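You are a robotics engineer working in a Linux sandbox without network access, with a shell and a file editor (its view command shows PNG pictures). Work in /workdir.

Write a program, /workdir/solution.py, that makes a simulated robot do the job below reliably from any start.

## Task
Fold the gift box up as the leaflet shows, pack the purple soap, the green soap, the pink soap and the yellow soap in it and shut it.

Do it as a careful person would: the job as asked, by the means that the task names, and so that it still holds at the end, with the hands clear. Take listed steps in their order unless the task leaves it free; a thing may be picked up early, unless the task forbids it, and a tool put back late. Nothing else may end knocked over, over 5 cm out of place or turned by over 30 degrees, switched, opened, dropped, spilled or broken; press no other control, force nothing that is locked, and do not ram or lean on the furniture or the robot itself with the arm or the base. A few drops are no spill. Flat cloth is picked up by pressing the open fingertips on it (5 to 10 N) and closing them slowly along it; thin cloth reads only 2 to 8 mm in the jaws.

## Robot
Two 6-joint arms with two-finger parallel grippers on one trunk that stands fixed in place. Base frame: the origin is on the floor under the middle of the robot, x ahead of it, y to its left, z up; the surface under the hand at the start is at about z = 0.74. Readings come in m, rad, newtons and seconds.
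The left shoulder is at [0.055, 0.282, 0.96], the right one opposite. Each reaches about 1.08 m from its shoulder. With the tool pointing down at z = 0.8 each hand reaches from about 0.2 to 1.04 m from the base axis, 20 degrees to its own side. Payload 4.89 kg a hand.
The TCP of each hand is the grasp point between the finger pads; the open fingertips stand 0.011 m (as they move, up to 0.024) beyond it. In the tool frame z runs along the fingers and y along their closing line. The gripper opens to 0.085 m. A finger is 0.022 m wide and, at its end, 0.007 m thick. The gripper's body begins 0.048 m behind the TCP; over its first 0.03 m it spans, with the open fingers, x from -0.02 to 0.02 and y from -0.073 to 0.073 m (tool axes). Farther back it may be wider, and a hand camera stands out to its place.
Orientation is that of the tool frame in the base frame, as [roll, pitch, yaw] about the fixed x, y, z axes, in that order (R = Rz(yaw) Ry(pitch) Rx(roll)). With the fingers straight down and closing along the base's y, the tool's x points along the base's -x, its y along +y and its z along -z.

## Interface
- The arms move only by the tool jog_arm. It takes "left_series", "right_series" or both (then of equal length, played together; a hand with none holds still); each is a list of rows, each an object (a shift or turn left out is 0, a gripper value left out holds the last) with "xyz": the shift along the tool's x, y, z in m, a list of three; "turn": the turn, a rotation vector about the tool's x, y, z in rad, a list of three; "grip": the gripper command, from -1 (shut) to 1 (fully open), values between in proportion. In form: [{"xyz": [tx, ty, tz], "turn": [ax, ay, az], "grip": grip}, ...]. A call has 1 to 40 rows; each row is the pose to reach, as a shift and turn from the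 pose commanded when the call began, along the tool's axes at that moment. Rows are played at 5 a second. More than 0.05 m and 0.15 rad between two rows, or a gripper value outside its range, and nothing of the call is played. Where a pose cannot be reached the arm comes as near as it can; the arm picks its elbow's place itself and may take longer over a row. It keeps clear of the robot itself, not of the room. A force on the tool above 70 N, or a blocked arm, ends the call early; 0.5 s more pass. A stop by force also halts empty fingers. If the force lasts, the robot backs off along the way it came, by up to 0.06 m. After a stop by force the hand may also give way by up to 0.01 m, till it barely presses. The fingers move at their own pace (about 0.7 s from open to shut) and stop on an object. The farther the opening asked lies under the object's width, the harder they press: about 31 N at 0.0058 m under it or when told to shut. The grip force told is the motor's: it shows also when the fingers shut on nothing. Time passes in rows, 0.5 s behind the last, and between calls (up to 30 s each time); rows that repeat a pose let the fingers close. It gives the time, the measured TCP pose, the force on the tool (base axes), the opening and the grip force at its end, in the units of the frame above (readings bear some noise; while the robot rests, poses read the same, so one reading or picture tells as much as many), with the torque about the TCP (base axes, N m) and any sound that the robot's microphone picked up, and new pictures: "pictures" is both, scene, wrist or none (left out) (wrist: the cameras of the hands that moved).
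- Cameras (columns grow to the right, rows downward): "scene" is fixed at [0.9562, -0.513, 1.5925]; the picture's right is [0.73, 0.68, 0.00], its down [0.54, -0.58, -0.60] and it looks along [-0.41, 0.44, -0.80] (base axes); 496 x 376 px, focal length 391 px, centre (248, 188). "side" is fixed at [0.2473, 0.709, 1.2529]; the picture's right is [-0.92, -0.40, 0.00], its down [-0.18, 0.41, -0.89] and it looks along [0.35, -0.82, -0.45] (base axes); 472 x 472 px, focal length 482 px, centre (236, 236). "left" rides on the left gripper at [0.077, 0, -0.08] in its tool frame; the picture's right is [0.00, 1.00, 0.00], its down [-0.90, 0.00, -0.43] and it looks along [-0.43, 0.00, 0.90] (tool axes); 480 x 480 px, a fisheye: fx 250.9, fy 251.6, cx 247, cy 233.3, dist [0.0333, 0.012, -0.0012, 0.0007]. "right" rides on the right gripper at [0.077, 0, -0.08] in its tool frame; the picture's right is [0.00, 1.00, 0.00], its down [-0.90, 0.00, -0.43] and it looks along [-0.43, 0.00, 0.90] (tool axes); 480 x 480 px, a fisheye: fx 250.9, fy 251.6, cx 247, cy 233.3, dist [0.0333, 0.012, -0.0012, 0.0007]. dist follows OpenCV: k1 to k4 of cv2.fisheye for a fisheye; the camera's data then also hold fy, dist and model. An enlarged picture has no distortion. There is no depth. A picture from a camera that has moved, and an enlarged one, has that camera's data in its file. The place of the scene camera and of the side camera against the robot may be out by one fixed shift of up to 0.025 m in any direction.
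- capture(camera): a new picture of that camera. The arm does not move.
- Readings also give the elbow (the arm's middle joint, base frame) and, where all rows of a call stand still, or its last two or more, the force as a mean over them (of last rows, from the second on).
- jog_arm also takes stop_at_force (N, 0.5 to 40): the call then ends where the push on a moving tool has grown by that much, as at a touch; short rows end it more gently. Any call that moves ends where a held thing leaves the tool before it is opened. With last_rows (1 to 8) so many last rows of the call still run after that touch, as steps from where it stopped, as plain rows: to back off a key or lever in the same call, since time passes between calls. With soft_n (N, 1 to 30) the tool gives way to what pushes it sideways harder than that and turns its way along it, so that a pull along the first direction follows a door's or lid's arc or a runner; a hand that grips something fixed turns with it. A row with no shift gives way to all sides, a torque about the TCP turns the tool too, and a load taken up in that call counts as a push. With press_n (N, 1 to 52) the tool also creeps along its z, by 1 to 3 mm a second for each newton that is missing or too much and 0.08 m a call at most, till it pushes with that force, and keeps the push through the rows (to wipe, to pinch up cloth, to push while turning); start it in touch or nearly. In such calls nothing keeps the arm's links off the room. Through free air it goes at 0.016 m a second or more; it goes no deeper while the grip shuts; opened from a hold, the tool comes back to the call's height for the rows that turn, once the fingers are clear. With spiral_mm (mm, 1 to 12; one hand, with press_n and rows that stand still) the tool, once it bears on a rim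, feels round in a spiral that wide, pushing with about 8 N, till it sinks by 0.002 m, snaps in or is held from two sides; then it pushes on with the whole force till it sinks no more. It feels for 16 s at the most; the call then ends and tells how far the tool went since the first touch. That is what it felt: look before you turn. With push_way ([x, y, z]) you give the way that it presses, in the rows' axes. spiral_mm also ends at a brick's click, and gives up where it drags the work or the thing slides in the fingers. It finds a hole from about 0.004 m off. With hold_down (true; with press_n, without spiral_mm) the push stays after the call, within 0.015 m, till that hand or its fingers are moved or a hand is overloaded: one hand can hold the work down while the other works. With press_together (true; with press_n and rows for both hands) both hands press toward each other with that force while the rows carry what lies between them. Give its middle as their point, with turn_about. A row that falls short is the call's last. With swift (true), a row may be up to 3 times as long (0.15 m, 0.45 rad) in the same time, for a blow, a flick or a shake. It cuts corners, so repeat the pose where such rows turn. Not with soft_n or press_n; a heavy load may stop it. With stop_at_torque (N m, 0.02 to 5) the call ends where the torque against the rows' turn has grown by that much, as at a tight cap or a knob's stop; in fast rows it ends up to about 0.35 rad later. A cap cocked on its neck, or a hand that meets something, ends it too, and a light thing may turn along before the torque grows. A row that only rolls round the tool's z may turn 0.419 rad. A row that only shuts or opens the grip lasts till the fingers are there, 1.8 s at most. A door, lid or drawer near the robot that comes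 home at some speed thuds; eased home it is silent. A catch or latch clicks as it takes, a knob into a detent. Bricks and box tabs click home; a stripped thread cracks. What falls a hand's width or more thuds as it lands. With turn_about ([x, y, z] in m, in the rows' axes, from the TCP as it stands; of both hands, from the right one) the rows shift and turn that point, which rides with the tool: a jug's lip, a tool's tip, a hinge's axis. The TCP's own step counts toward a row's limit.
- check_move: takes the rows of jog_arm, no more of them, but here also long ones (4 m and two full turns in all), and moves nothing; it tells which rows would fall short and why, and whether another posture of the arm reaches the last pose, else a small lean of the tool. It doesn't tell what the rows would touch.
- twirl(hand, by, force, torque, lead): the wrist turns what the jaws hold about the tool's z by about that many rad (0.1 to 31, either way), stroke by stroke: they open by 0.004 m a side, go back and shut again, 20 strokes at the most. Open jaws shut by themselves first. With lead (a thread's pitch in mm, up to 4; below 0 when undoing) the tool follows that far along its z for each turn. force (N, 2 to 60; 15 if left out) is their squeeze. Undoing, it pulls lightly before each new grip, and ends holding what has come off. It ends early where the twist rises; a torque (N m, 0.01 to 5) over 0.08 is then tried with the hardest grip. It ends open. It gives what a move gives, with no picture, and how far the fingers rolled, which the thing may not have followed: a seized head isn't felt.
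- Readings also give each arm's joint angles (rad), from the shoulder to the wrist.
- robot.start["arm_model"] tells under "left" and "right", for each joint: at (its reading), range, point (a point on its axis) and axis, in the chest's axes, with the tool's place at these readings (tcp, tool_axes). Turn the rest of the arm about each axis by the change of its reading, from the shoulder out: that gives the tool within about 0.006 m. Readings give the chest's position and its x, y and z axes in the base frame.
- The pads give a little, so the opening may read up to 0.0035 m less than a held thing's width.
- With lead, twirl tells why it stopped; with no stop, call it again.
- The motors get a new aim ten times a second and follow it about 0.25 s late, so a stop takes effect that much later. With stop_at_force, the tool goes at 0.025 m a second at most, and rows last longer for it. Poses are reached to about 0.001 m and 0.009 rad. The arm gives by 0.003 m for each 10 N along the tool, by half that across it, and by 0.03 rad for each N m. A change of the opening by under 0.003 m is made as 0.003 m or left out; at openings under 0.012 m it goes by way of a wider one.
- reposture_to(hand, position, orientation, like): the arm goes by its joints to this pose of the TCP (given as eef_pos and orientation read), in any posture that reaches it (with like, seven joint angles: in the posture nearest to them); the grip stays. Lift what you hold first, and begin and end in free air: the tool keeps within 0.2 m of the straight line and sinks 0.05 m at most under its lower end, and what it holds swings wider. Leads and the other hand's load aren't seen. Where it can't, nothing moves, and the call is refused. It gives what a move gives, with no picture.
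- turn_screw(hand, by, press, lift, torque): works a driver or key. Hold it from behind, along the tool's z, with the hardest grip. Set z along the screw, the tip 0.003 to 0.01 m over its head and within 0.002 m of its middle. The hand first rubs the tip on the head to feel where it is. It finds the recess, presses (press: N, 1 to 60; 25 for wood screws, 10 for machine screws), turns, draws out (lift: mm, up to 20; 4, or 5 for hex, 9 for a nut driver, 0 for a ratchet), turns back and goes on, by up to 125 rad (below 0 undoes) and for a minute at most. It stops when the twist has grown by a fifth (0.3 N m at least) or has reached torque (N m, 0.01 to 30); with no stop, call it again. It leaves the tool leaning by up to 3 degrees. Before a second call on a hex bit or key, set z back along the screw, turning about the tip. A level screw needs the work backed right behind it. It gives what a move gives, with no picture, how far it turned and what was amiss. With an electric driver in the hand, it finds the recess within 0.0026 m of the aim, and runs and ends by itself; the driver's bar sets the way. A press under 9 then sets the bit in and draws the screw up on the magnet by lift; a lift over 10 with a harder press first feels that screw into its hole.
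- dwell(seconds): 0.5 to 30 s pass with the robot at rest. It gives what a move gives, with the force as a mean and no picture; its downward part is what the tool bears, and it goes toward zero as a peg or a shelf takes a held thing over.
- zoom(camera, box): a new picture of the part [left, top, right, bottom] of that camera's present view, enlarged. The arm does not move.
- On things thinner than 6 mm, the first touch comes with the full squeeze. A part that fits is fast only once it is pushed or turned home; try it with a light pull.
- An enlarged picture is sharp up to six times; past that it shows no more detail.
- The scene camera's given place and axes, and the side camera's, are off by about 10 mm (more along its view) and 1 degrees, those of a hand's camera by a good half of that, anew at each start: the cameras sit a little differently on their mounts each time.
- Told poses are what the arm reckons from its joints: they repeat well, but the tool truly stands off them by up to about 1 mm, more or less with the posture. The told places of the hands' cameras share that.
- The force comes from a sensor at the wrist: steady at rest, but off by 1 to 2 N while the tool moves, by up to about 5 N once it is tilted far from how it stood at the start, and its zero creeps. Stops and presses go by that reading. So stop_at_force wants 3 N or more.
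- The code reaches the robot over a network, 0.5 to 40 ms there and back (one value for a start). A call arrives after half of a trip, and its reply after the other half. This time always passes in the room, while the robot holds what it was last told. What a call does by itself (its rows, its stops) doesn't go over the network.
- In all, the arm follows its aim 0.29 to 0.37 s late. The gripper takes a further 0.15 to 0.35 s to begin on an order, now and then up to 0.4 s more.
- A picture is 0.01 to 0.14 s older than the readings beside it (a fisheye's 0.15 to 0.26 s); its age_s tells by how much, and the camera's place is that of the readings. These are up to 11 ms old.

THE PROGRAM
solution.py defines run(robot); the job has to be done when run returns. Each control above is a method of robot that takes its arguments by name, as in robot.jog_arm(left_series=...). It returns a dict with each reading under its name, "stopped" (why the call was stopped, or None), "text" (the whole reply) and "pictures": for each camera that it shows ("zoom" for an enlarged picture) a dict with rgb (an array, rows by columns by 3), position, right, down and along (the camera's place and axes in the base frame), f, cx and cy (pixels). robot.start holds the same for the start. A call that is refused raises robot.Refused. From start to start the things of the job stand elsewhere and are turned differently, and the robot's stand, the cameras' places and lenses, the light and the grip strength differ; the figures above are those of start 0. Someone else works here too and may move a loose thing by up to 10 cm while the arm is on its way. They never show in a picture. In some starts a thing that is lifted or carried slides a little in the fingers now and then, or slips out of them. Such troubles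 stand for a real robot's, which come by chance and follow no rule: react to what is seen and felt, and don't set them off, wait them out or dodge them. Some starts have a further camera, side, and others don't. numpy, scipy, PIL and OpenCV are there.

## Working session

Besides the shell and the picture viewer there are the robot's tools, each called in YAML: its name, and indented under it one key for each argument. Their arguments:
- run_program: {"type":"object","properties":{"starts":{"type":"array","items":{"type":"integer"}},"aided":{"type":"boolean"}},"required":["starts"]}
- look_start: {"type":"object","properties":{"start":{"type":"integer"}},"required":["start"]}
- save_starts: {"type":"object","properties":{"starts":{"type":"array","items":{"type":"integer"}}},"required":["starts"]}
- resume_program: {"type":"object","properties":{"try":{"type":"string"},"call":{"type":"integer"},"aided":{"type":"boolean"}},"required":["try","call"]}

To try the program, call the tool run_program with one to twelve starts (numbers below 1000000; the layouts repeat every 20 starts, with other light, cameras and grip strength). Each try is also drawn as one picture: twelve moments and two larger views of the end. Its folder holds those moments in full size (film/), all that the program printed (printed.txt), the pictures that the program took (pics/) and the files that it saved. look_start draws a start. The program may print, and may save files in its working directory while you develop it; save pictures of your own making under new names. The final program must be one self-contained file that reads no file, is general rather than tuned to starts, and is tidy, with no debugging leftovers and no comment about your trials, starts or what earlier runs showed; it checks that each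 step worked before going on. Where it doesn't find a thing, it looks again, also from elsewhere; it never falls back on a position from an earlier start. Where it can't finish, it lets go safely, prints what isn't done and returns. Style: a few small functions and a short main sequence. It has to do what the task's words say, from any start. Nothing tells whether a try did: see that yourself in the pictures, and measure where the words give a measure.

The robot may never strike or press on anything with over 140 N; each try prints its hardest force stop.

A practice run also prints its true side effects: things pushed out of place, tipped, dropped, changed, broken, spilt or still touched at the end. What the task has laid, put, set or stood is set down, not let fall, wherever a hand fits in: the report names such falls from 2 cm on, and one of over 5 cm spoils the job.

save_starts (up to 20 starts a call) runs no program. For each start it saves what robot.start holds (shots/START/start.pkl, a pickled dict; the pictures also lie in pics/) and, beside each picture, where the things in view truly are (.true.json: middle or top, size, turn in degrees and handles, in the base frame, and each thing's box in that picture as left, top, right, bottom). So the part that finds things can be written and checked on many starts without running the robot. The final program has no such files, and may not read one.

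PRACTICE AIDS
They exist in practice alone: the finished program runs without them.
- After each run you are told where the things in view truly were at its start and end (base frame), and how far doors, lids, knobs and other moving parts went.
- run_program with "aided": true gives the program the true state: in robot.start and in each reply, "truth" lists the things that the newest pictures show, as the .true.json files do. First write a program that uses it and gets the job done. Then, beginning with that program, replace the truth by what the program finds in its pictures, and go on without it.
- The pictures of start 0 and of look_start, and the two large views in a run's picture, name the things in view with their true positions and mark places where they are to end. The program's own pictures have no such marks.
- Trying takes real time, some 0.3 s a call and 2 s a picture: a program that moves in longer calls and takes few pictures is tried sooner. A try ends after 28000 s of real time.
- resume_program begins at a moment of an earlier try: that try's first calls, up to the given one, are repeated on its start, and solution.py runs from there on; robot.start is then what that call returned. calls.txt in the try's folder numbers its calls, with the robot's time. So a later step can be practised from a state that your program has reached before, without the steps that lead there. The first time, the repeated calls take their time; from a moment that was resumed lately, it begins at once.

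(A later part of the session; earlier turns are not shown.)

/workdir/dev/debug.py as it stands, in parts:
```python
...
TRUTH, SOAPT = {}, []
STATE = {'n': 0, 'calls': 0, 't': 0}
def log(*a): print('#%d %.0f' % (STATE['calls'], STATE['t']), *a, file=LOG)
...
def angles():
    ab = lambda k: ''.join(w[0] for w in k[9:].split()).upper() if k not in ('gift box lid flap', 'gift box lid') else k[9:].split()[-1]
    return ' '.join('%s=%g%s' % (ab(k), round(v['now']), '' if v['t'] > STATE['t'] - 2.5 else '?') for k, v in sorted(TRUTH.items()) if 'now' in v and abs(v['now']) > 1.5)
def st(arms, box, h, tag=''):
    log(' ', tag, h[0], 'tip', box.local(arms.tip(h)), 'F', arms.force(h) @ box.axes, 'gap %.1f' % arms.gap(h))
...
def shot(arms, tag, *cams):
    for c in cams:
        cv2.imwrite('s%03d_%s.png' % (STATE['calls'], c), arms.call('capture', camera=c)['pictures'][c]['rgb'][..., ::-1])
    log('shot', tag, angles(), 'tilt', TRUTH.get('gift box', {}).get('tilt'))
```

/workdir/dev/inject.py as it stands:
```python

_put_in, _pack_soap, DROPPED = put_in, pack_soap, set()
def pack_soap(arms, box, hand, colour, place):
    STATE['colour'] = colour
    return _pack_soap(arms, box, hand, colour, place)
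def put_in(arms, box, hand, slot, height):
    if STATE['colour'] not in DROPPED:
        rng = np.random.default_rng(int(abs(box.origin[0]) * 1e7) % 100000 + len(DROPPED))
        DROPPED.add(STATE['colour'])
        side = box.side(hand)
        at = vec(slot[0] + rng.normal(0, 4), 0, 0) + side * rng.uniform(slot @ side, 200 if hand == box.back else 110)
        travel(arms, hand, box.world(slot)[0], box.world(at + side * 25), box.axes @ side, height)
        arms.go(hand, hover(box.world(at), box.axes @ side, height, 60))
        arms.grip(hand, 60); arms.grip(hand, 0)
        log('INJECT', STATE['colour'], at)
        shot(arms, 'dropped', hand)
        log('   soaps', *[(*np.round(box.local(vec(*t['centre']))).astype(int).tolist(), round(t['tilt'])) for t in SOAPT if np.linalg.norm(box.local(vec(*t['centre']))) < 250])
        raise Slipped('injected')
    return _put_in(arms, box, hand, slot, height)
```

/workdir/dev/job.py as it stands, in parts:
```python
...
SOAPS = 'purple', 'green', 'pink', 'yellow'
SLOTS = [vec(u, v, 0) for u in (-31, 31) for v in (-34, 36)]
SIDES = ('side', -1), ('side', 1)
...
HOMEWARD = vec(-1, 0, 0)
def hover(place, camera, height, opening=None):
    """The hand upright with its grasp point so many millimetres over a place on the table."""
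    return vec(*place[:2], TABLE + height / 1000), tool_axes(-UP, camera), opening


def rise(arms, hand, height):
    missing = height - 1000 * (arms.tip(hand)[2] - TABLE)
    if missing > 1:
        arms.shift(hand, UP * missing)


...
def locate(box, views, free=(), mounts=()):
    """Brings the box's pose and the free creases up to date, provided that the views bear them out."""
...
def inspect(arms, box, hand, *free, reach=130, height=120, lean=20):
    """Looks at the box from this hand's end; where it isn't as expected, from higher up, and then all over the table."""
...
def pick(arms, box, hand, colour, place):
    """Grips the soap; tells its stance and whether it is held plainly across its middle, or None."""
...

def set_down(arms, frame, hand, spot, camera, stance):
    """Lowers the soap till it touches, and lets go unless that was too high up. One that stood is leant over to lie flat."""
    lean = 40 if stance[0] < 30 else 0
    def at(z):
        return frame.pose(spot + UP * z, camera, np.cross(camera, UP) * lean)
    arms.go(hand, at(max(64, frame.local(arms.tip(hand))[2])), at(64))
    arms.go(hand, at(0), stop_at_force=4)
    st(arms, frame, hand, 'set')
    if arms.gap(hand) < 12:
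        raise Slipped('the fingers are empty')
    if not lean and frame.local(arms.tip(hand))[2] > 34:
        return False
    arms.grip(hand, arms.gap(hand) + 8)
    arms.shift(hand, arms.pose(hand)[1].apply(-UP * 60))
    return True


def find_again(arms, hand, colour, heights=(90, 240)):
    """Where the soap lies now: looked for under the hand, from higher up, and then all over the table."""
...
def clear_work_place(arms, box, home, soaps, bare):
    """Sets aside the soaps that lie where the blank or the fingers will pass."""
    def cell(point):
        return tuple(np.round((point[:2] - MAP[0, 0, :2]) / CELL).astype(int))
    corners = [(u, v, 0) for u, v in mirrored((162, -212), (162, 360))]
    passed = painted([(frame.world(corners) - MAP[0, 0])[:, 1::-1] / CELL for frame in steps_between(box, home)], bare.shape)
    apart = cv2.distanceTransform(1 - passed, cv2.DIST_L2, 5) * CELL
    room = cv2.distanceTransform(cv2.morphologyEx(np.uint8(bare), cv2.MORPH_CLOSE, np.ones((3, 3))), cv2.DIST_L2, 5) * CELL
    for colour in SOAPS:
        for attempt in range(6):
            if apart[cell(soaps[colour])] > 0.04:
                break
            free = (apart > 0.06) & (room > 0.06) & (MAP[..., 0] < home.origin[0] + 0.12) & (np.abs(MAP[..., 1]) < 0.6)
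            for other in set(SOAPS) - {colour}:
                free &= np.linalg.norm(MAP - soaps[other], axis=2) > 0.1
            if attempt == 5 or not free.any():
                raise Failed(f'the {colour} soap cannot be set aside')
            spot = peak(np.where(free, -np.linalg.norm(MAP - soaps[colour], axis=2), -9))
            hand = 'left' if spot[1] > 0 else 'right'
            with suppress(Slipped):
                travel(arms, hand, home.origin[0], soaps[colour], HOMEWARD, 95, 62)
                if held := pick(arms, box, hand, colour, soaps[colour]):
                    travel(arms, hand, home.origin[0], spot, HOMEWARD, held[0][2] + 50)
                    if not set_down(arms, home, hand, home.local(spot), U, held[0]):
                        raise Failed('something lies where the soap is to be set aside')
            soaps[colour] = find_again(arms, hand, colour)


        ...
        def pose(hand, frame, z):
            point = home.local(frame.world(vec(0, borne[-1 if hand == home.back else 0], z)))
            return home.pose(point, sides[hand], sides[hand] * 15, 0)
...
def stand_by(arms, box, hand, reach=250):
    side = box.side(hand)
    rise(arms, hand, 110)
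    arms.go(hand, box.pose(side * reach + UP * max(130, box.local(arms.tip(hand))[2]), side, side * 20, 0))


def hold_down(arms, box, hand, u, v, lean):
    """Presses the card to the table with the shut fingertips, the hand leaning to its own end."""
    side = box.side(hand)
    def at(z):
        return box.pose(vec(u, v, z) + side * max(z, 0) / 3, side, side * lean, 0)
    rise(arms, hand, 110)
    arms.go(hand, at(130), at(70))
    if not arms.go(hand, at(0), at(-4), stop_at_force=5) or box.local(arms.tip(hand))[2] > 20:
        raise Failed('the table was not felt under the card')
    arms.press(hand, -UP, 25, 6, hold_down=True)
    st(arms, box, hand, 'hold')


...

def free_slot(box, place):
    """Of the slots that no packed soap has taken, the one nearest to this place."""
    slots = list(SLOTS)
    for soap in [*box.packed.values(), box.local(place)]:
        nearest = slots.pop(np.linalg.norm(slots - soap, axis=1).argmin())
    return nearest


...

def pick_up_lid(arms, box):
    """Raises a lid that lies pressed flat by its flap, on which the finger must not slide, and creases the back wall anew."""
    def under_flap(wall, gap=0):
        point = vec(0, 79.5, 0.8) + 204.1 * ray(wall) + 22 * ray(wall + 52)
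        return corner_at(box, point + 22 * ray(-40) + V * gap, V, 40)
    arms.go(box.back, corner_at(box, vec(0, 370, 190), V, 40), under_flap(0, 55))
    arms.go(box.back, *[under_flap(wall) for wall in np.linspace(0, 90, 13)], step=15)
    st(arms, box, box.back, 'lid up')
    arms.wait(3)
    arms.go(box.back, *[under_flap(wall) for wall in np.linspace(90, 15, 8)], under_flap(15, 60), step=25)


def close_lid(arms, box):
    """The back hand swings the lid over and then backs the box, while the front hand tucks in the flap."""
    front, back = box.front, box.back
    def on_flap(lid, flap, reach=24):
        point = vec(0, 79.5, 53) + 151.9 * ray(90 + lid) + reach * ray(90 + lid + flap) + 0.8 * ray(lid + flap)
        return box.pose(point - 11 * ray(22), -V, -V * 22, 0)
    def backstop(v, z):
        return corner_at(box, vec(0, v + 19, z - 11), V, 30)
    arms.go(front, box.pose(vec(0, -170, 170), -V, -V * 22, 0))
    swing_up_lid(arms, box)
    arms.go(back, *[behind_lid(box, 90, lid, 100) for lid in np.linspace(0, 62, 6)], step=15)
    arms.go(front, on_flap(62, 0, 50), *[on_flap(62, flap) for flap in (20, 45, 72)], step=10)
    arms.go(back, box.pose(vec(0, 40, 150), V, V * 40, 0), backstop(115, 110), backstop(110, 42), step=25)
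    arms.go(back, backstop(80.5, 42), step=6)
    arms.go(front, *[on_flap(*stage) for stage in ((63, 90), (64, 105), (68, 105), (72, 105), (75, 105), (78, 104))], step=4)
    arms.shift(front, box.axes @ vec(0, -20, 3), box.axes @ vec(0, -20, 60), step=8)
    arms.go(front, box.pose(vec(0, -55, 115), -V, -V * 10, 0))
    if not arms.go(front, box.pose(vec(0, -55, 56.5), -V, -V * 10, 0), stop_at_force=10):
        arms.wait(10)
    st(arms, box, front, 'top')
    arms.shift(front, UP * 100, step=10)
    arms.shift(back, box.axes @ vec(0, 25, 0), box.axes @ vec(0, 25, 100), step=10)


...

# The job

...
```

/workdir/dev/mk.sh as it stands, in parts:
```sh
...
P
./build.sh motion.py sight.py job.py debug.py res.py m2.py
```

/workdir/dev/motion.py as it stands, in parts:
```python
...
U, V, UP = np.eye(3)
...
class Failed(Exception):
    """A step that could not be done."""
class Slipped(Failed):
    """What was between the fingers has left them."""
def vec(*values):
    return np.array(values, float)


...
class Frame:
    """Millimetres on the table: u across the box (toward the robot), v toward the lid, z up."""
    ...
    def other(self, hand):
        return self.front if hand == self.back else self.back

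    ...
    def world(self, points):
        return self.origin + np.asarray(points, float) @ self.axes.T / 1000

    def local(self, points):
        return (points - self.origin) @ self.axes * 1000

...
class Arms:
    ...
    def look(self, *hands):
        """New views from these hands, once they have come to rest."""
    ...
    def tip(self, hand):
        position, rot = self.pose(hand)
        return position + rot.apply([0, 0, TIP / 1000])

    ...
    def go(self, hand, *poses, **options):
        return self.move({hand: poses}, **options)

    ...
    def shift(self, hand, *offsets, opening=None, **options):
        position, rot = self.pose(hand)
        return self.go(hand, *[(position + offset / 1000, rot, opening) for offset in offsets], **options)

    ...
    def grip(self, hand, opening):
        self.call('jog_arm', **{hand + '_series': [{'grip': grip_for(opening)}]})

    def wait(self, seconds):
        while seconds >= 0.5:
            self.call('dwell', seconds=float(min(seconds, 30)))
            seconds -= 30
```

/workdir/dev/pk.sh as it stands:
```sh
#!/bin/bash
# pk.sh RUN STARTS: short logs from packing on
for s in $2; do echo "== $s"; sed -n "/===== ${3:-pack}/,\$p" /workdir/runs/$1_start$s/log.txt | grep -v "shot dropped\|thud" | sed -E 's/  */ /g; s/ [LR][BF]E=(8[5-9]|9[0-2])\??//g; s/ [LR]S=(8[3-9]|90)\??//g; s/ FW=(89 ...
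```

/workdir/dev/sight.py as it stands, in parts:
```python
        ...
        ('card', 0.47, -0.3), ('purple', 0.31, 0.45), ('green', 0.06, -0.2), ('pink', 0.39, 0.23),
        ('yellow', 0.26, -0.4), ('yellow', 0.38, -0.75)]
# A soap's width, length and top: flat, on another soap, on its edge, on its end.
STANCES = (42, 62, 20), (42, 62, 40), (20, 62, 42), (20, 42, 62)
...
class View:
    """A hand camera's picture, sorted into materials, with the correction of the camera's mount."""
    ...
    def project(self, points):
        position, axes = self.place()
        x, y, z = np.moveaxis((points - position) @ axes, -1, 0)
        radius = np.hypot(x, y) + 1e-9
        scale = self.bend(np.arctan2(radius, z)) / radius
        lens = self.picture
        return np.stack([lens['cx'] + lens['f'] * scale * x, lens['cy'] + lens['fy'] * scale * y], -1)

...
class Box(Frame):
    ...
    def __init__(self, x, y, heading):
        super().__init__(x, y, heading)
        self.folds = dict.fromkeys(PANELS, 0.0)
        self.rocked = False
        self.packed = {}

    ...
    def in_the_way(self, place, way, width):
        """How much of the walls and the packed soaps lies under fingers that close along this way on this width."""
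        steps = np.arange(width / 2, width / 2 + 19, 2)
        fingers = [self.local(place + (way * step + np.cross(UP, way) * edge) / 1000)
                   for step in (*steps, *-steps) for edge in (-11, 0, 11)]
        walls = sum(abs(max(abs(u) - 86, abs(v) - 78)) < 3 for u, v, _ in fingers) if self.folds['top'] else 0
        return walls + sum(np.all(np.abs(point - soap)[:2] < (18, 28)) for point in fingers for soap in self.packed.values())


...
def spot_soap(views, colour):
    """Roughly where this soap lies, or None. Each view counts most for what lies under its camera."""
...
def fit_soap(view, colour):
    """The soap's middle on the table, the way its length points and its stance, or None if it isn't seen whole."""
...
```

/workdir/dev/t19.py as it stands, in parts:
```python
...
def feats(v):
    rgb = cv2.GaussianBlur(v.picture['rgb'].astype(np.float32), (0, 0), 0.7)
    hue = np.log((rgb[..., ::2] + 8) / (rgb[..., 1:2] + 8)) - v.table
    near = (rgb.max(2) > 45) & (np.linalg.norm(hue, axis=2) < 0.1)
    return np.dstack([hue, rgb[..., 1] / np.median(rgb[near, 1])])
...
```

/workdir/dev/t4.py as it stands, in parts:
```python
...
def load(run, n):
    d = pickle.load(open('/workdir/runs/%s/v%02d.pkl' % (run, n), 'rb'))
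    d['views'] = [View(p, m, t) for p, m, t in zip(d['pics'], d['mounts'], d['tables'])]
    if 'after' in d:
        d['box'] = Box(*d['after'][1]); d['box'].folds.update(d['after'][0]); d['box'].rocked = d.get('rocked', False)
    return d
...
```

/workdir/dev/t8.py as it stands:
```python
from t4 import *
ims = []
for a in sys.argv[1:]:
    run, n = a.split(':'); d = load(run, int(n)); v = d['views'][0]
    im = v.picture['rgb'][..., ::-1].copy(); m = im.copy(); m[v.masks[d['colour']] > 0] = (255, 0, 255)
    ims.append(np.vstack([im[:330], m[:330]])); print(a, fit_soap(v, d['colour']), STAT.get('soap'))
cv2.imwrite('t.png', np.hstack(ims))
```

```bash
cd /workdir; dev/pk.sh 049 "145 147 152" | grep "==\|INJECT\|soaps\|TROUBLE\|packed\|!!\|BAD\|NONE\|lid up\|top [lr]" | cut -c1-100 | sed -E 's/ BW=.*//' | head -120; grep -l "TROUBLE" runs/049_*/log.txt; for s in 141 143 145 147 149 150 152 156; do sed '/===== pack/,$d' runs/049_start$s/log.txt | grep "TROUBLE\|BAD\|CAUGHT\|NONE" | cut -c1-120; done
```

```text
== 145
334 ===== pack
348 INJECT purple [32 -63 0 ]
349 soaps (29, -30, 12, 180)
351 packed purple False [26 -47 0 ]
375 packed purple True [31 -42 0 ]
388 INJECT green [-32 -91 0 ]
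389 soaps (31, -34, 12, 180) (35, -123, 10, 180)
391 packed green False [28 -126 0 ]
411 packed green True [-32 -36 0 ]
425 INJECT pink [38 126 0 ]
426 soaps (30, -34, 12, 180) (-32, -34, 12, 180) (32, 106, 12, 0)
428 packed pink False [30 113 0 ] lid=3 RBE=95
450 packed pink True [31 44 0 ]
467 INJECT yellow [-31 144 0 ]
468 soaps (30, -35, 12, 180) (-32, -34, 12, 180) (31, 36, 12, 0) (-31, 138, 13, 1)
470 packed yellow False [-31 143 0 ] lid=2
492 packed yellow True [-27 42 0 ]
492 ===== shut
500 lid up r [-0 71 212 ] gap 0.0
519 top l [-0 -54 56] gap 0.0
== 147
358 ===== pack
372 INJECT purple [-33 -62 0 ]
373 soaps (-35, 2, 12, 180)
375 packed purple False [-30 -30 0 ]
388 !! stopped in row 3 (left hand): the held thing left the tool
390 packed purple False [-34 -10 0 ]
411 packed purple True [-30 -40 0 ]
422 !! stopped in row 7 (left hand): the held thing left the tool
424 packed green False [64 -310 0 ]
444 packed green True [33 -35 0 ]
461 INJECT pink [-36 143 0 ]
462 soaps (-31, -33, 12, 180) (32, -32, 12, 0) (-38, 134, 13, 1)
464 packed pink False [-38 143 0 ] lid=2
486 packed pink True [-31 42 0 ]
500 INJECT yellow [36 126 0 ]
501 soaps (-30, -33, 12, 180) (33, -33, 12, 0) (-30, 34, 12, 0) (42, 114, 12, 1)
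503 packed yellow False [42 120 0 ] lid=3
523 packed yellow True [32 40 0 ] lid=3?
523 ===== shut
531 lid up r [0 70 211] gap 0.0
541 lid up r [-0 70 211] gap 0.0
551 lid up r [-1 71 211] gap 0.0
553 TROUBLE the lid does not come up
567 lid up r [-1 70 211] gap 0.0
577 lid up r [-0 70 211] gap 0.0
587 lid up r [0 70 211] gap 0.0
589 TROUBLE the lid does not come up
603 lid up r [-1 70 212 ] gap 0.0
613 lid up r [-1 70 211] gap 0.0
623 lid up r [-0 70 211] gap 0.0
625 TROUBLE the lid does not come up
639 lid up r [-1 71 213] gap 0.0
658 top l [-0 -55 57 ] gap 0.0
== 152
340 ===== pack
351 !! stopped in row 1 (left hand): the held thing left the tool
353 packed purple False [-98 -335 0 ]
374 packed purple True [-33 -37 0 ]
388 INJECT green [27 -49 0 ]
389 soaps (-32, -32, 12, 0) (12, 25, 12, 180)
391 packed green False [1 10 0 ]
404 !! stopped in row 3 (left hand): the held thing left the tool
406 packed green False [9 34 0 ]
426 packed green True [30 28 0 ]
443 INJECT pink [-34 135 0 ]
444 soaps (-31, -31, 12, 0) (30, 35, 12, 180) (-34, 113, 12, 1)
446 packed pink False [-35 119 0 ] lid=3
468 packed pink True [-30 43 0 ]
478 !! stopped in row 5 (right hand): the held thing left the tool
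480 packed yellow False [11 448 0 ]
501 packed yellow True [30 -27 0 ]
501 ===== shut
509 lid up r [-1 71 213] gap 0.0
519 lid up r [0 70 211] gap 0.0
529 lid up r [-0 70 211] gap 0.0
531 TROUBLE the lid does not come up
545 lid up r [0 70 211] gap 0.0
555 lid up r [-0 69 211] gap 0.0
565 lid up r [-0 70 211 ] gap 0.0
567 TROUBLE the lid does not come up
581 lid up r [-0 69 210] gap 0.0
591 lid up r [-0 71 211] gap 0.0
601 lid up r [-1 70 211] gap 0.0
603 TROUBLE the lid does not come up
617 lid up r [0 71 211 ] gap 0.0
636 top l [0 -54 56] gap 0.0
runs/049_start143/log.txt
runs/049_start147/log.txt
runs/049_start149/log.txt
runs/049_start152/log.txt
#208 370   CAUGHT l tip [ -10.6 -175.5   35.4] F [ 1.  -1.5  2.3] gap 0.0
```

```bash
cd /workdir/dev; python3 t8.py 049_start141:49 049_start141:50 049_start141:52 049_start141:54 | cut -c1-150; grep -B4 -A6 CAUGHT ../runs/049_*/log.txt | sed -E 's/ [LR][BF]E=[0-9]+\??//g' | cut -c1-200
```

```text
049_start141:49 (array([0.54, 0.02, 0.74]), array([ 0.98, -0.18,  0.  ]), (20, 42, 62)) 2.3498056512866015
049_start141:50 (array([0.56, 0.03, 0.74]), array([-0.25,  0.97,  0.  ]), (20, 42, 62)) 3.1260024177858723
049_start141:52 None 6.037960958447779
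049_start141:54 None 4.013819924886087
../runs/049_start150/log.txt-#193 342   hold r tip [-0.9 26.1  7.1] F [ 5.1  6.7 25.5] gap 0.0
../runs/049_start150/log.txt-#196 344 v17 ok n208 m0.31 x9 (681 24 -88.9) err [ 0.9 -1.9] 0.1 front=1 inner=-1 | LS=85 RS=85
../runs/049_start150/log.txt-#200 353   edge l tip [ -10.5 -190.3    3.4] F [ 0.6 -8.2  2.3] gap 0.0
../runs/049_start150/log.txt-#206 364 v18 ok n209 m0.25 x19 (682 25 -88.6) err [ 0.7 -2.8] 0.4 inner=22 | IW=20 LS=85 RS=85
../runs/049_start150/log.txt:#208 370   CAUGHT l tip [ -10.6 -175.5   35.4] F [ 1.  -1.5  2.3] gap 0.0
../runs/049_start150/log.txt-#213 376 v19 ok n211 m0.26 x17 (683 25 -88.6) err [ 0.4 -2.8] 0.4 inner=27 | IW=24 LS=85 RS=85 WT=2
../runs/049_start150/log.txt-#215 384   over 120 l tip [ -10.5 -133.8   29.2] F [-0.3 -1.7  1.7] gap 0.0
../runs/049_start150/log.txt-#221 394 v20 ok n197 m0.35 x14 (683 25 -88.6) err [ 1.2 -3. ] 0.4 inner=56 | IW=51 LS=85 RS=85 WT=3
../runs/049_start150/log.txt-#223 399   pinch l tip [  -0.8 -147.2   26.6] F [1.9 2.8 0.6] gap 2.0
../runs/049_start150/log.txt-#224 404   raised l tip [  0.1 -86.5  79.1] F [-0.8 -2.2  1.3] gap 2.0
../runs/049_start150/log.txt-#229 410 v21 ok n182 m0.36 x17 (682 26 -88.3) err [ 0.5 -3.4] -0.3 front=32 inner=53 | FW=30 IW=51 LS=85 RS=85 WT=3
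```

View /workdir/dev/t.png

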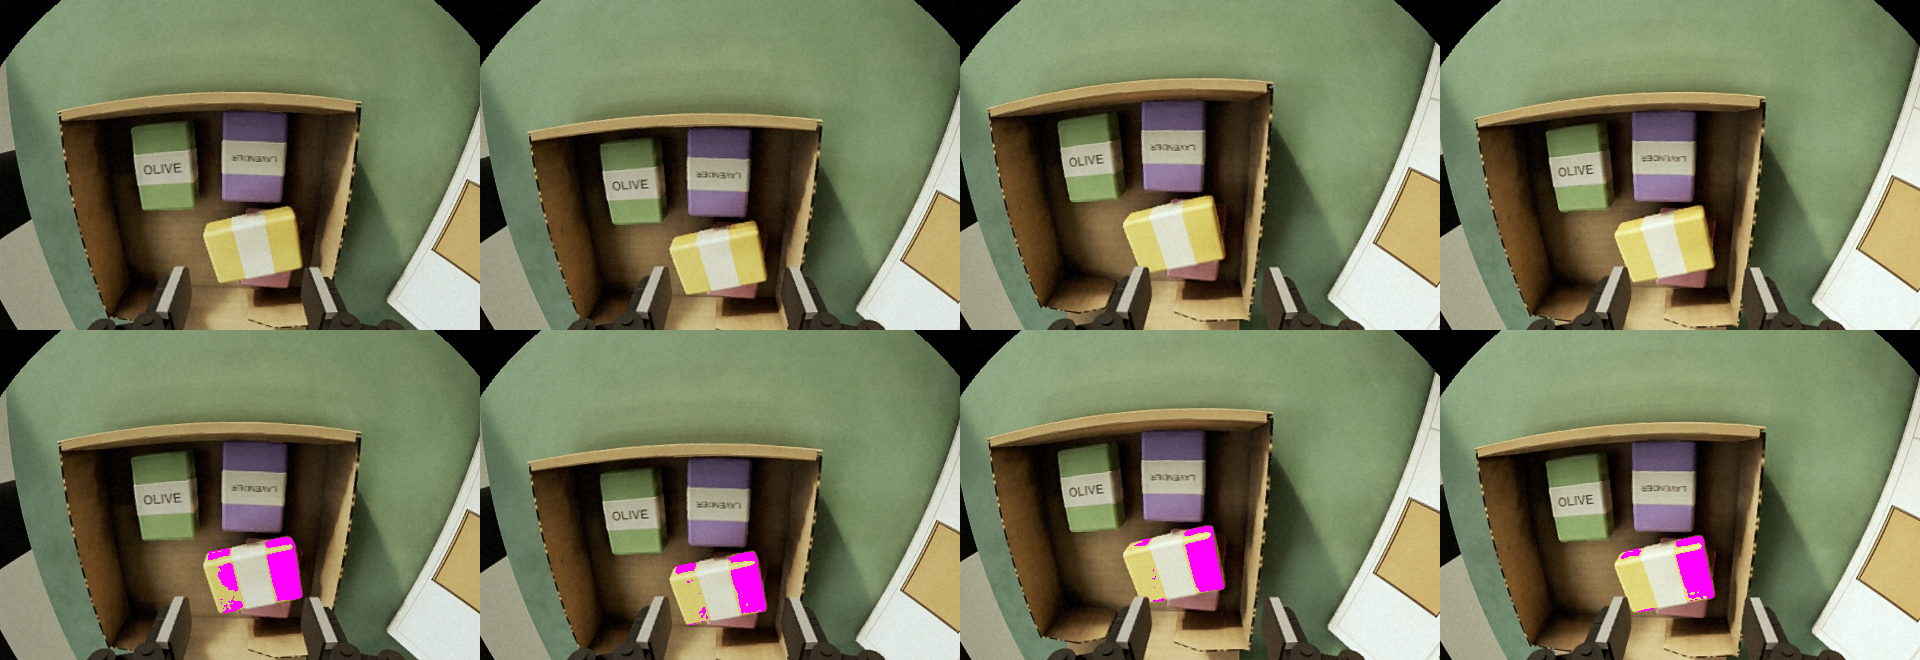

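```bash
cd /workdir/dev; cat > t21.py <<'P'
# hues of the soaps' coloured top faces in the pick views
from t4 import *
from t19 import feats
import glob
from multiprocessing import Pool
def one(f):
    d = pickle.load(open(f, 'rb'))
    if 'colour' not in d or not d['truth']: return None
    v = View(d['pics'][0], d['mounts'][0], d['tables'][0]); F = feats(v)
    spot = spot_soap([v], d['colour'])
    if spot is None: return None
    t = min(d['truth'], key=lambda t: np.hypot(*(spot[:2] - t['centre'][:2])) - (t['centre'][2] > 0.765) * 0.03)
    if t['tilt'] % 180 > 2 or np.hypot(*(spot[:2] - t['centre'][:2])) > 0.035 or t['centre'][2] > 0.78: return None
    if abs(v.picture['position'][2] - 0.915) > 0.003: return None
    s = Frame(*t['centre'][:2], t['yaw'])
    P = np.int32(v.project(s.world([(u, w, t['centre'][2] * 1000 - 730) for u in range(-14, 15, 4) for w in (-24, -21, -18, 18, 21, 24)])))
    if P.min() < 0 or P[:, 1].max() > 300 or np.abs(P[:, 0] - 245).max() > 62: return None
    return d['colour'], f[14:-4], v.masks[d['colour']][P[:, 1], P[:, 0]].mean(), np.median(F[P[:, 1], P[:, 0]], 0), F[P[:, 1], P[:, 0]]
if __name__ == '__main__':
    with Pool(2) as p: R = [r for r in p.map(one, sorted(sum([glob.glob('/workdir/runs/%s_start*/v*.pkl' % r) for r in ('039', '040', '045', '049')], [])), 8) if r]
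    pickle.dump(R, open('t21.pkl', 'wb'))
    for c in ('purple', 'green', 'pink', 'yellow'):
        Q = [r for r in R if r[0] == c]; M = np.array([r[3] for r in Q])
        print(c, len(Q), 'min', M.min(0), 'med', np.median(M, 0), 'max', M.max(0))
        for r in sorted(Q, key=lambda r: r[2])[:6]: print('    ', r[1], '%.2f' % r[2], r[3])
    Q = [r for r in R if r[0] == 'yellow']
    print('palest yellows', [(r[1][4:], r[3].round(2).tolist()) for r in sorted(Q, key=lambda r: -r[3][1])[:14]])
P
timeout 570 python3 t21.py; cat t16.py
```

```text
purple 104 min [0.26 0.37 0.8 ] med [0.33 0.47 1.01] max [0.38 0.54 1.17]
     039_start0/v01 1.00 [0.32 0.46 1.03]
     039_start0/v02 1.00 [0.32 0.45 1.04]
     039_start0/v38 1.00 [0.32 0.46 1.01]
     039_start0/v40 1.00 [0.32 0.46 1.01]
     039_start1/v34 1.00 [0.35 0.49 1.08]
     039_start1/v35 1.00 [0.34 0.49 1.07]
green 141 min [-0.03 -0.3   0.94] med [ 0.05 -0.23  1.23] max [ 0.08 -0.14  1.53]
     039_start0/v04 1.00 [ 0.05 -0.24  1.16]
     039_start0/v05 1.00 [ 0.05 -0.23  1.17]
     039_start0/v42 1.00 [ 0.05 -0.24  1.18]
     039_start0/v44 1.00 [ 0.05 -0.25  1.17]
     039_start0/v45 1.00 [ 0.05 -0.23  1.19]
     039_start1/v37 1.00 [ 0.06 -0.24  1.31]
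pink 253 min [0.31 0.19 0.99] med [0.34 0.25 1.37] max [0.49 0.28 1.48]
     039_start0/v47 1.00 [0.38 0.23 1.31]
     039_start0/v48 1.00 [0.37 0.24 1.28]
     039_start1/v01 1.00 [0.37 0.23 1.27]
     039_start1/v02 1.00 [0.37 0.24 1.46]
     039_start1/v40 1.00 [0.38 0.23 1.25]
     039_start16/v39 1.00 [0.42 0.25 1.33]
yellow 144 min [ 0.2  -0.53  1.15] med [ 0.26 -0.44  1.36] max [ 0.37 -0.26  1.72]
     049_start141/v50 0.48 [ 0.2  -0.26  1.39]
     049_start141/v54 0.50 [ 0.2  -0.26  1.39]
     049_start141/v49 0.65 [ 0.2  -0.29  1.39]
     045_start130/v184 0.98 [ 0.26 -0.48  1.22]
     039_start0/v50 1.00 [ 0.25 -0.37  1.37]
     039_start0/v51 1.00 [ 0.26 -0.35  1.54]
palest yellows [('start141/v50', [0.20000000298023224, -0.25999999046325684, 1.3899999856948853]), ('start141/v54', [0.20000000298023224, -0.25999999046325684, 1.3899999856948853]), ('start141/v49', [0.20000000298023224, -0.28999999165534973, 1.3899999856948853]), ('start8/v01', [0.20000000298023224, -0.3100000023841858, 1.2999999523162842]), ('start8/v44', [0.20999999344348907, -0.3100000023841858, 1.3300000429153442]), ('start8/v02', [0.20000000298023224, -0.3199999928474426, 1.309999942779541]), ('start14/v44', [0.25, -0.3499999940395355, 1.3200000524520874]), ('start0/v51', [0.25999999046325684, -0.3499999940395355, 1.5399999618530273]), ('start10/v51', [0.27000001072883606, -0.3499999940395355, 1.3899999856948853]), ('start14/v45', [0.25, -0.36000001430511475, 1.2999999523162842]), ('start126/v10', [0.25, -0.36000001430511475, 1.409999966621399]), ('start19/v48', [0.23000000417232513, -0.36000001430511475, 1.350000023841858]), ('start126/v11', [0.25, -0.36000001430511475, 1.4600000381469727]), ('start130/v07', [0.23999999463558197, -0.36000001430511475, 1.3200000524520874])]
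import sys, glob, pickle, json, numpy as np, cv2
from off import load_parts, true_pose
np.set_printoptions(suppress=True, precision=2, linewidth=200)
G = {k: load_parts('motion', k) for k in ('sight_045', 'sight')}
rows = {k: [] for k in G}; names = []
for d in sorted(glob.glob('/workdir/shots/*')):
    s = pickle.load(open(d + '/start.pkl', 'rb'))
    T = []
    for c in ('scene', 'left', 'right', 'side'):
        try: j = json.load(open(d + '/pics/000_%s.true.json' % c)); T += j if isinstance(j, list) else j.get('things', j.get('truth'))
        except FileNotFoundError: pass
    pose = true_pose(T)
    for hand in ('left', 'right'):
        for k, g in G.items():
            v = g['View'](s['pictures'][hand], np.zeros(6)); box = g['Box'](*pose)
            sh = g['painted']([v.project(l) for l in box.outlines()], (480, 480))
            ok = v.picture['rgb'].max(2) > 60; ok[270:] = False
            soaps = {}
            for t in T:
                if t['name'] == 'soap':
                    m = np.zeros((480, 480), np.uint8); cv2.circle(m, np.int32(v.project(np.array(t['centre']))).tolist(), 30, 1, -1); ok &= m == 0
            a = (cv2.erode(sh, np.ones((13, 13))) > 0) & ok
            b = (cv2.dilate(sh, np.ones((41, 41))) > cv2.dilate(sh, np.ones((15, 15)))) & ok
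            if a.sum() < 500: break
            rows[k].append((v.masks['card'][a].mean(), v.masks['backdrop'][a].mean(), v.masks['card'][b].mean(), v.masks['backdrop'][b].mean()))
        else: names.append(d.split('/')[-1] + hand[0])
for k in G:
    A = np.array(rows[k]); print(k, len(A))
    for i, sg, n in ((0, 1, 'card as card'), (1, -1, 'card as backdrop'), (2, -1, 'ring as card'), (3, 1, 'ring as backdrop')):
        o = np.argsort(sg * A[:, i])[:6]; print('  ', n, ' '.join('%s:%.2f' % (names[j], A[j, i]) for j in o))
```

```bash
cd /workdir/dev; cp job.py job_049.py; cp sight.py sight_049.py; python3 - <<'P'
def sub(s, a, b):
    assert s.count(a) == 1, (s.count(a), a)
    return s.replace(a, b)
def cut(s, a, b, new):
    i, j = s.index(a), s.index(b)
    return s[:i] + new + s[j:]
s = open('sight.py').read()
s = sub(s, "        ('yellow', 0.26, -0.4), ('yellow', 0.38, -0.75)]", "        ('yellow', 0.2, -0.29), ('yellow', 0.26, -0.4), ('yellow', 0.38, -0.75)]")
s = s.replace("self.packed", "self.holds").replace("the walls and the packed soaps lies", "the walls and of the soaps in the box lies")
open('sight.py', 'w').write(s)

j = open('job.py').read()
j = sub(j, "for v in (-34, 36)]", "for v in (-32, 37)]")
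j = sub(j, '''def set_down(arms, frame, hand, spot, camera, stance):
    """Lowers the soap till it touches, and lets go unless that was too high up. One that stood is leant over to lie flat."""''',
'''def set_down(arms, frame, hand, spot, camera, stance, highest=64):
    """Lowers the soap till it touches, and lets go unless that was too high up. One that stood is leant over to lie flat."""''')
j = sub(j, "    if not lean and frame.local(arms.tip(hand))[2] > 34:", "    if frame.local(arms.tip(hand))[2] > highest:")
j = sub(j, '''                    if not set_down(arms, home, hand, home.local(spot), U, held[0]):
                        raise Failed('something lies where the soap is to be set aside')
''', '''                    set_down(arms, home, hand, home.local(spot), U, held[0])
''')
j = sub(j, "stance, highest=64)", "stance, highest=np.inf)")
j = sub(j, '''def hold_down(''', '''def make_way(arms, box, hand):
    """Takes a hand up over the lid's height and well out to its own end."""
    rise(arms, hand, 230)
    stand_by(arms, box, hand, 380)


def hold_down(''')
j = cut(j, "def free_slot(", "def pick_up_lid(", '''def look_into_box(arms, box, hand, soaps):
    """Notes which soaps lie in the box, and where; tells those that do not lie flat in a slot yet."""
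    side, loose = box.side(hand), list(SOAPS)
    make_way(arms, box, box.other(hand))
    travel(arms, hand, box.origin[0], box.world(-side * 60), box.axes @ side, 215, 62)
    view, = arms.look(hand)
    locate(box, [view], ['back'])
    box.holds = {}
    for colour in SOAPS:
        spot = spot_soap([view], colour)
        if spot is not None and np.abs(box.local(spot)).max() < 80:
            soaps[colour], _, stance = fit_soap(view, colour) or (spot, None, None)
            box.holds[colour] = box.local(soaps[colour])
            if stance == STANCES[0] and np.all(np.abs(SLOTS - box.holds[colour]) < (10, 7, 1), axis=1).any():
                loose.remove(colour)
    log('holds', *[(c, *np.round(p[:2]).tolist()) for c, p in box.holds.items()], 'loose', loose, angles())
    return loose


def put_in(arms, box, hand, place, height):
    """Brings the held soap over the nearest free slot, looks where the box stands now, and sets the soap in."""
    free = [slot for slot in SLOTS if all(np.any(np.abs(slot - other)[:2] > (50, 60)) for other in box.holds.values())]
    if not free:
        return False
    side, slot = box.side(hand), min(free, key=lambda slot: np.linalg.norm(slot - box.local(place)))
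    travel(arms, hand, box.world(slot)[0], box.world(slot), box.axes @ side, height)
    arms.go(hand, box.pose(slot + UP * 100, side))
    if not locate(box, arms.look(hand), ['back']):
        inspect(arms, box, hand, 'back', reach=35, height=100, lean=0)
    return set_down(arms, box, hand, slot, side, STANCES[0], highest=17)


def pack_soap(arms, box, hand, colour, place):
    """One try to pack a soap. One that is held awry or does not go in is laid in front of the box, to be taken anew."""
    side, aside, height = box.side(hand), -V * 185, 215 if hand == box.back else 115
    make_way(arms, box, box.other(hand))
    box.holds.pop(colour, None)
    with suppress(Slipped):
        travel(arms, hand, box.origin[0], place, HOMEWARD, height, 62)
        if held := pick(arms, box, hand, colour, place):
            stance, plain = held
            if plain and stance[0] > 30 and put_in(arms, box, hand, place, height):
                return True
            travel(arms, hand, box.origin[0], box.world(aside), box.axes @ side, max(height, stance[2] + 95))
            set_down(arms, box, hand, aside, side, stance)
    return False


def pack(arms, box, soaps):
    """Packs the soaps. Any that lie in the box out of their slots, as after a fall, are set right first if they can be."""
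    tries, hand, colour = dict.fromkeys(SOAPS, 0), box.front, None
    while loose := [soap for soap in look_into_box(arms, box, hand, soaps) if soap not in box.holds or tries[soap] < 5]:
        colour = min(loose, key=lambda soap: (tries[soap] // 3, soap not in box.holds, soap != colour))
        if tries[colour] == 8:
            raise Failed(f'the {colour} soap is not in the box')
        tries[colour] += 1
        hand = box.back if box.local(soaps[colour])[1] > 100 else box.front
        if not pack_soap(arms, box, hand, colour, soaps[colour]):
            soaps[colour] = find_again(arms, hand, colour, (90, 240) if tries[colour] % 4 else ())


''')
j = sub(j, "np.linspace(0, 90, 13)], step=15)", "np.linspace(0, 100, 14)], step=15)")
j = sub(j, "np.linspace(90, 15, 8)], under_flap(15, 60), step=25)", "np.linspace(100, 15, 9)], under_flap(15, 60), step=25)")
j = cut(j, "    arms.go(front, box.pose(vec(0, -55, 115), -V, -V * 10, 0))", "# The job", '''

def press_lid(arms, box):
    """Presses the lid down to the walls and holds it while the creases settle; false if something is in its way."""
    def at(z):
        return box.pose(vec(0, -55, z), -V, -V * 10, 0)
    arms.go(box.front, at(115))
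    arms.go(box.front, at(56.5), stop_at_force=10)
    st(arms, box, box.front, 'top')
    down = box.local(arms.tip(box.front))[2] < 61
    arms.wait(10)
    arms.shift(box.front, UP * 100, step=10)
    arms.shift(box.back, box.axes @ vec(0, 25, 0), box.axes @ vec(0, 25, 100), step=10)
    return down


def shut(arms, box):
    for least in (17, 9):
        make_way(arms, box, box.back)
        inspect(arms, box, box.front, 'back', 'lid', reach=60, height=150)
        if box.folds['back'] > least:
            break
        stand_by(arms, box, box.front)
        pick_up_lid(arms, box)
    else:
        raise Failed('the lid does not come up')
    if box.folds['lid'] < 84:
        close_lid(arms, box)
    box.folds.update(back=88, lid=90, flap=88)
    if not press_lid(arms, box):
        raise Failed('the lid does not go down all the way')
    stand_by(arms, box, box.front, 280)
    arms.wait(5)
    inspect(arms, box, box.back, 'lid')
    if box.folds['lid'] < 84:
        box.folds.update(lid=60, flap=55)
        raise Failed('the lid does not stay shut')


''')
open('job.py', 'w').write(j)
open('inject.py', 'w').write('''
_travel, _pack_soap, _put_in, DROPPED = travel, pack_soap, put_in, set()
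def pack_soap(arms, box, hand, colour, place):
    STATE['colour'] = colour
    return _pack_soap(arms, box, hand, colour, place)
def put_in(arms, box, *rest):
    STATE['box'] = box
    try: return _put_in(arms, box, *rest)
    finally: del STATE['box']
def travel(arms, hand, lane, place, camera, height, opening=None):
    if 'box' in STATE and STATE['colour'] not in DROPPED:
        box = STATE['box']; slot = box.local(place)
        rng = np.random.default_rng(int(abs(box.origin[0]) * 1e7) % 100000 + len(DROPPED))
        DROPPED.add(STATE['colour'])
        side = box.side(hand)
        at = vec(slot[0] + rng.normal(0, 4), 0, 0) + side * rng.uniform(slot @ side, 130 if hand == box.back else 90)
        _travel(arms, hand, lane, box.world(at + side * 25), camera, height)
        arms.go(hand, hover(box.world(at), camera, height, 60))
        arms.grip(hand, 60); arms.grip(hand, 0)
        log('INJECT', STATE['colour'], at)
        shot(arms, 'dropped', hand)
        log('   soaps', *[(*np.round(box.local(vec(*t['centre']))).astype(int).tolist(), round(t['tilt'])) for t in SOAPT if np.linalg.norm(box.local(vec(*t['centre']))) < 250])
        raise Slipped('injected')
    return _travel(arms, hand, lane, place, camera, height, opening)
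''')
P
sed -n '/^def close_lid/,/^def press_lid/p' job.py | tail -8; sed -i "s/'sight_045', 'sight'/'sight_049', 'sight'/" t16.py; timeout 500 python3 t16.py; python3 t8.py 049_start141:49 049_start141:50 049_start141:52 049_start141:54 | cut -c1-150; cat t12.py
```

```text
    arms.go(front, on_flap(62, 0, 50), *[on_flap(62, flap) for flap in (20, 45, 72)], step=10)
    arms.go(back, box.pose(vec(0, 40, 150), V, V * 40, 0), backstop(115, 110), backstop(110, 42), step=25)
    arms.go(back, backstop(80.5, 42), step=6)
    arms.go(front, *[on_flap(*stage) for stage in ((63, 90), (64, 105), (68, 105), (72, 105), (75, 105), (78, 104))], step=4)
    arms.shift(front, box.axes @ vec(0, -20, 3), box.axes @ vec(0, -20, 60), step=8)


def press_lid(arms, box):
sight_049 160
   card as card 6r:1.00 16r:1.00 249l:1.00 242r:1.00 234l:1.00 229l:1.00
   card as backdrop 6r:0.00 6l:0.00 210l:0.00 4l:0.00 246l:0.00 249l:0.00
   ring as card 232r:0.53 218l:0.36 228r:0.35 12l:0.31 258l:0.30 8r:0.29
   ring as backdrop 12r:0.41 232r:0.43 218l:0.43 212r:0.45 258l:0.48 8r:0.49
sight 160
   card as card 6r:1.00 16r:1.00 249l:1.00 242r:1.00 234l:1.00 229l:1.00
   card as backdrop 6r:0.00 6l:0.00 210l:0.00 4l:0.00 246l:0.00 249l:0.00
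   ring as card 232r:0.53 218l:0.36 228r:0.35 12l:0.31 258l:0.30 8r:0.29
   ring as backdrop 12r:0.41 232r:0.43 218l:0.43 212r:0.45 258l:0.48 8r:0.49
049_start141:49 (array([0.54, 0.01, 0.74]), array([0.98, 0.22, 0.  ]), (42, 62, 40)) 0.6186940724518594
049_start141:50 (array([ 0.54, -0.01,  0.74]), array([0.98, 0.22, 0.  ]), (42, 62, 20)) 2.495121946295996
049_start141:52 (array([ 0.54, -0.  ,  0.74]), array([0.98, 0.18, 0.  ]), (42, 62, 20)) 1.496794168625356
049_start141:54 (array([0.54, 0.01, 0.74]), array([0.97, 0.26, 0.  ]), (42, 62, 40)) 1.3438438081637232
import sys, glob, pickle, numpy as np
from multiprocessing import Pool
from off import load_parts
G = {k: load_parts('motion', k) for k in ('sight_045', 'sight')}
def one(f):
    d = pickle.load(open(f, 'rb'))
    if 'after' not in d or (d['after'][0]['top'] and d['after'][0]['back'] and 'start1' in f and len(f.split('start')[1].split('/')[0]) == 3) or len(d['pics']) > 2 or 'gift box' not in d['truth']: return None
    out = []
    for k, g in G.items():
        views = [g['View'](p, m, t) for p, m, t in zip(d['pics'], d['mounts'], d['tables'])]
        box = g['Box'](*d['before'][1]); box.folds.update(d['before'][0]); box.rocked = d.get('rocked', False)
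        for n in d['free']: box.scan(views, n)
        mis = box.fit(views, d['free'])
        e = -box.local(np.array(d['truth']['gift box']['centre']))[:2]
        out.append([len(mis), np.median(np.abs(mis)), box.covered(views, {'table': 1}) / len(views), *e, box.heading, *[box.folds[n] for n in d['free']]])
    return f[14:-4], d['free'], d.get('rocked', False), out
if __name__ == '__main__':
    with Pool(2) as p: R = [r for r in p.map(one, sorted(glob.glob('/workdir/runs/%s_start*/v*.pkl' % sys.argv[1]))) if r]
    pickle.dump(R, open('t12.pkl', 'wb'))
    np.set_printoptions(suppress=True, precision=2, linewidth=200)
    for i, k in enumerate(G):
        A = np.array([r[3][i][:5] for r in R]); B = np.array([r[3][i][:5] for r in R if not r[2]])
        print(k, len(A), 'n', np.sort(A[:, 0])[:6], 'm', np.sort(A[:, 1])[-6:], 'x', np.sort(A[:, 2])[-6:]); print('   err rms', np.sqrt((B[:, 3:] ** 2).mean(0)), 'p99', np.percentile(np.abs(B[:, 3:]), 99, axis=0))
    for r in R:
        a, b = r[3]
        if np.abs(np.subtract(a[3:5], b[3:5])).max() > 1.5 or (len(a) > 6 and np.abs(np.subtract(a[6:], b[6:])).max() > 5): print(r[0], r[1], np.array(a).round(1), np.array(b).round(1))
```

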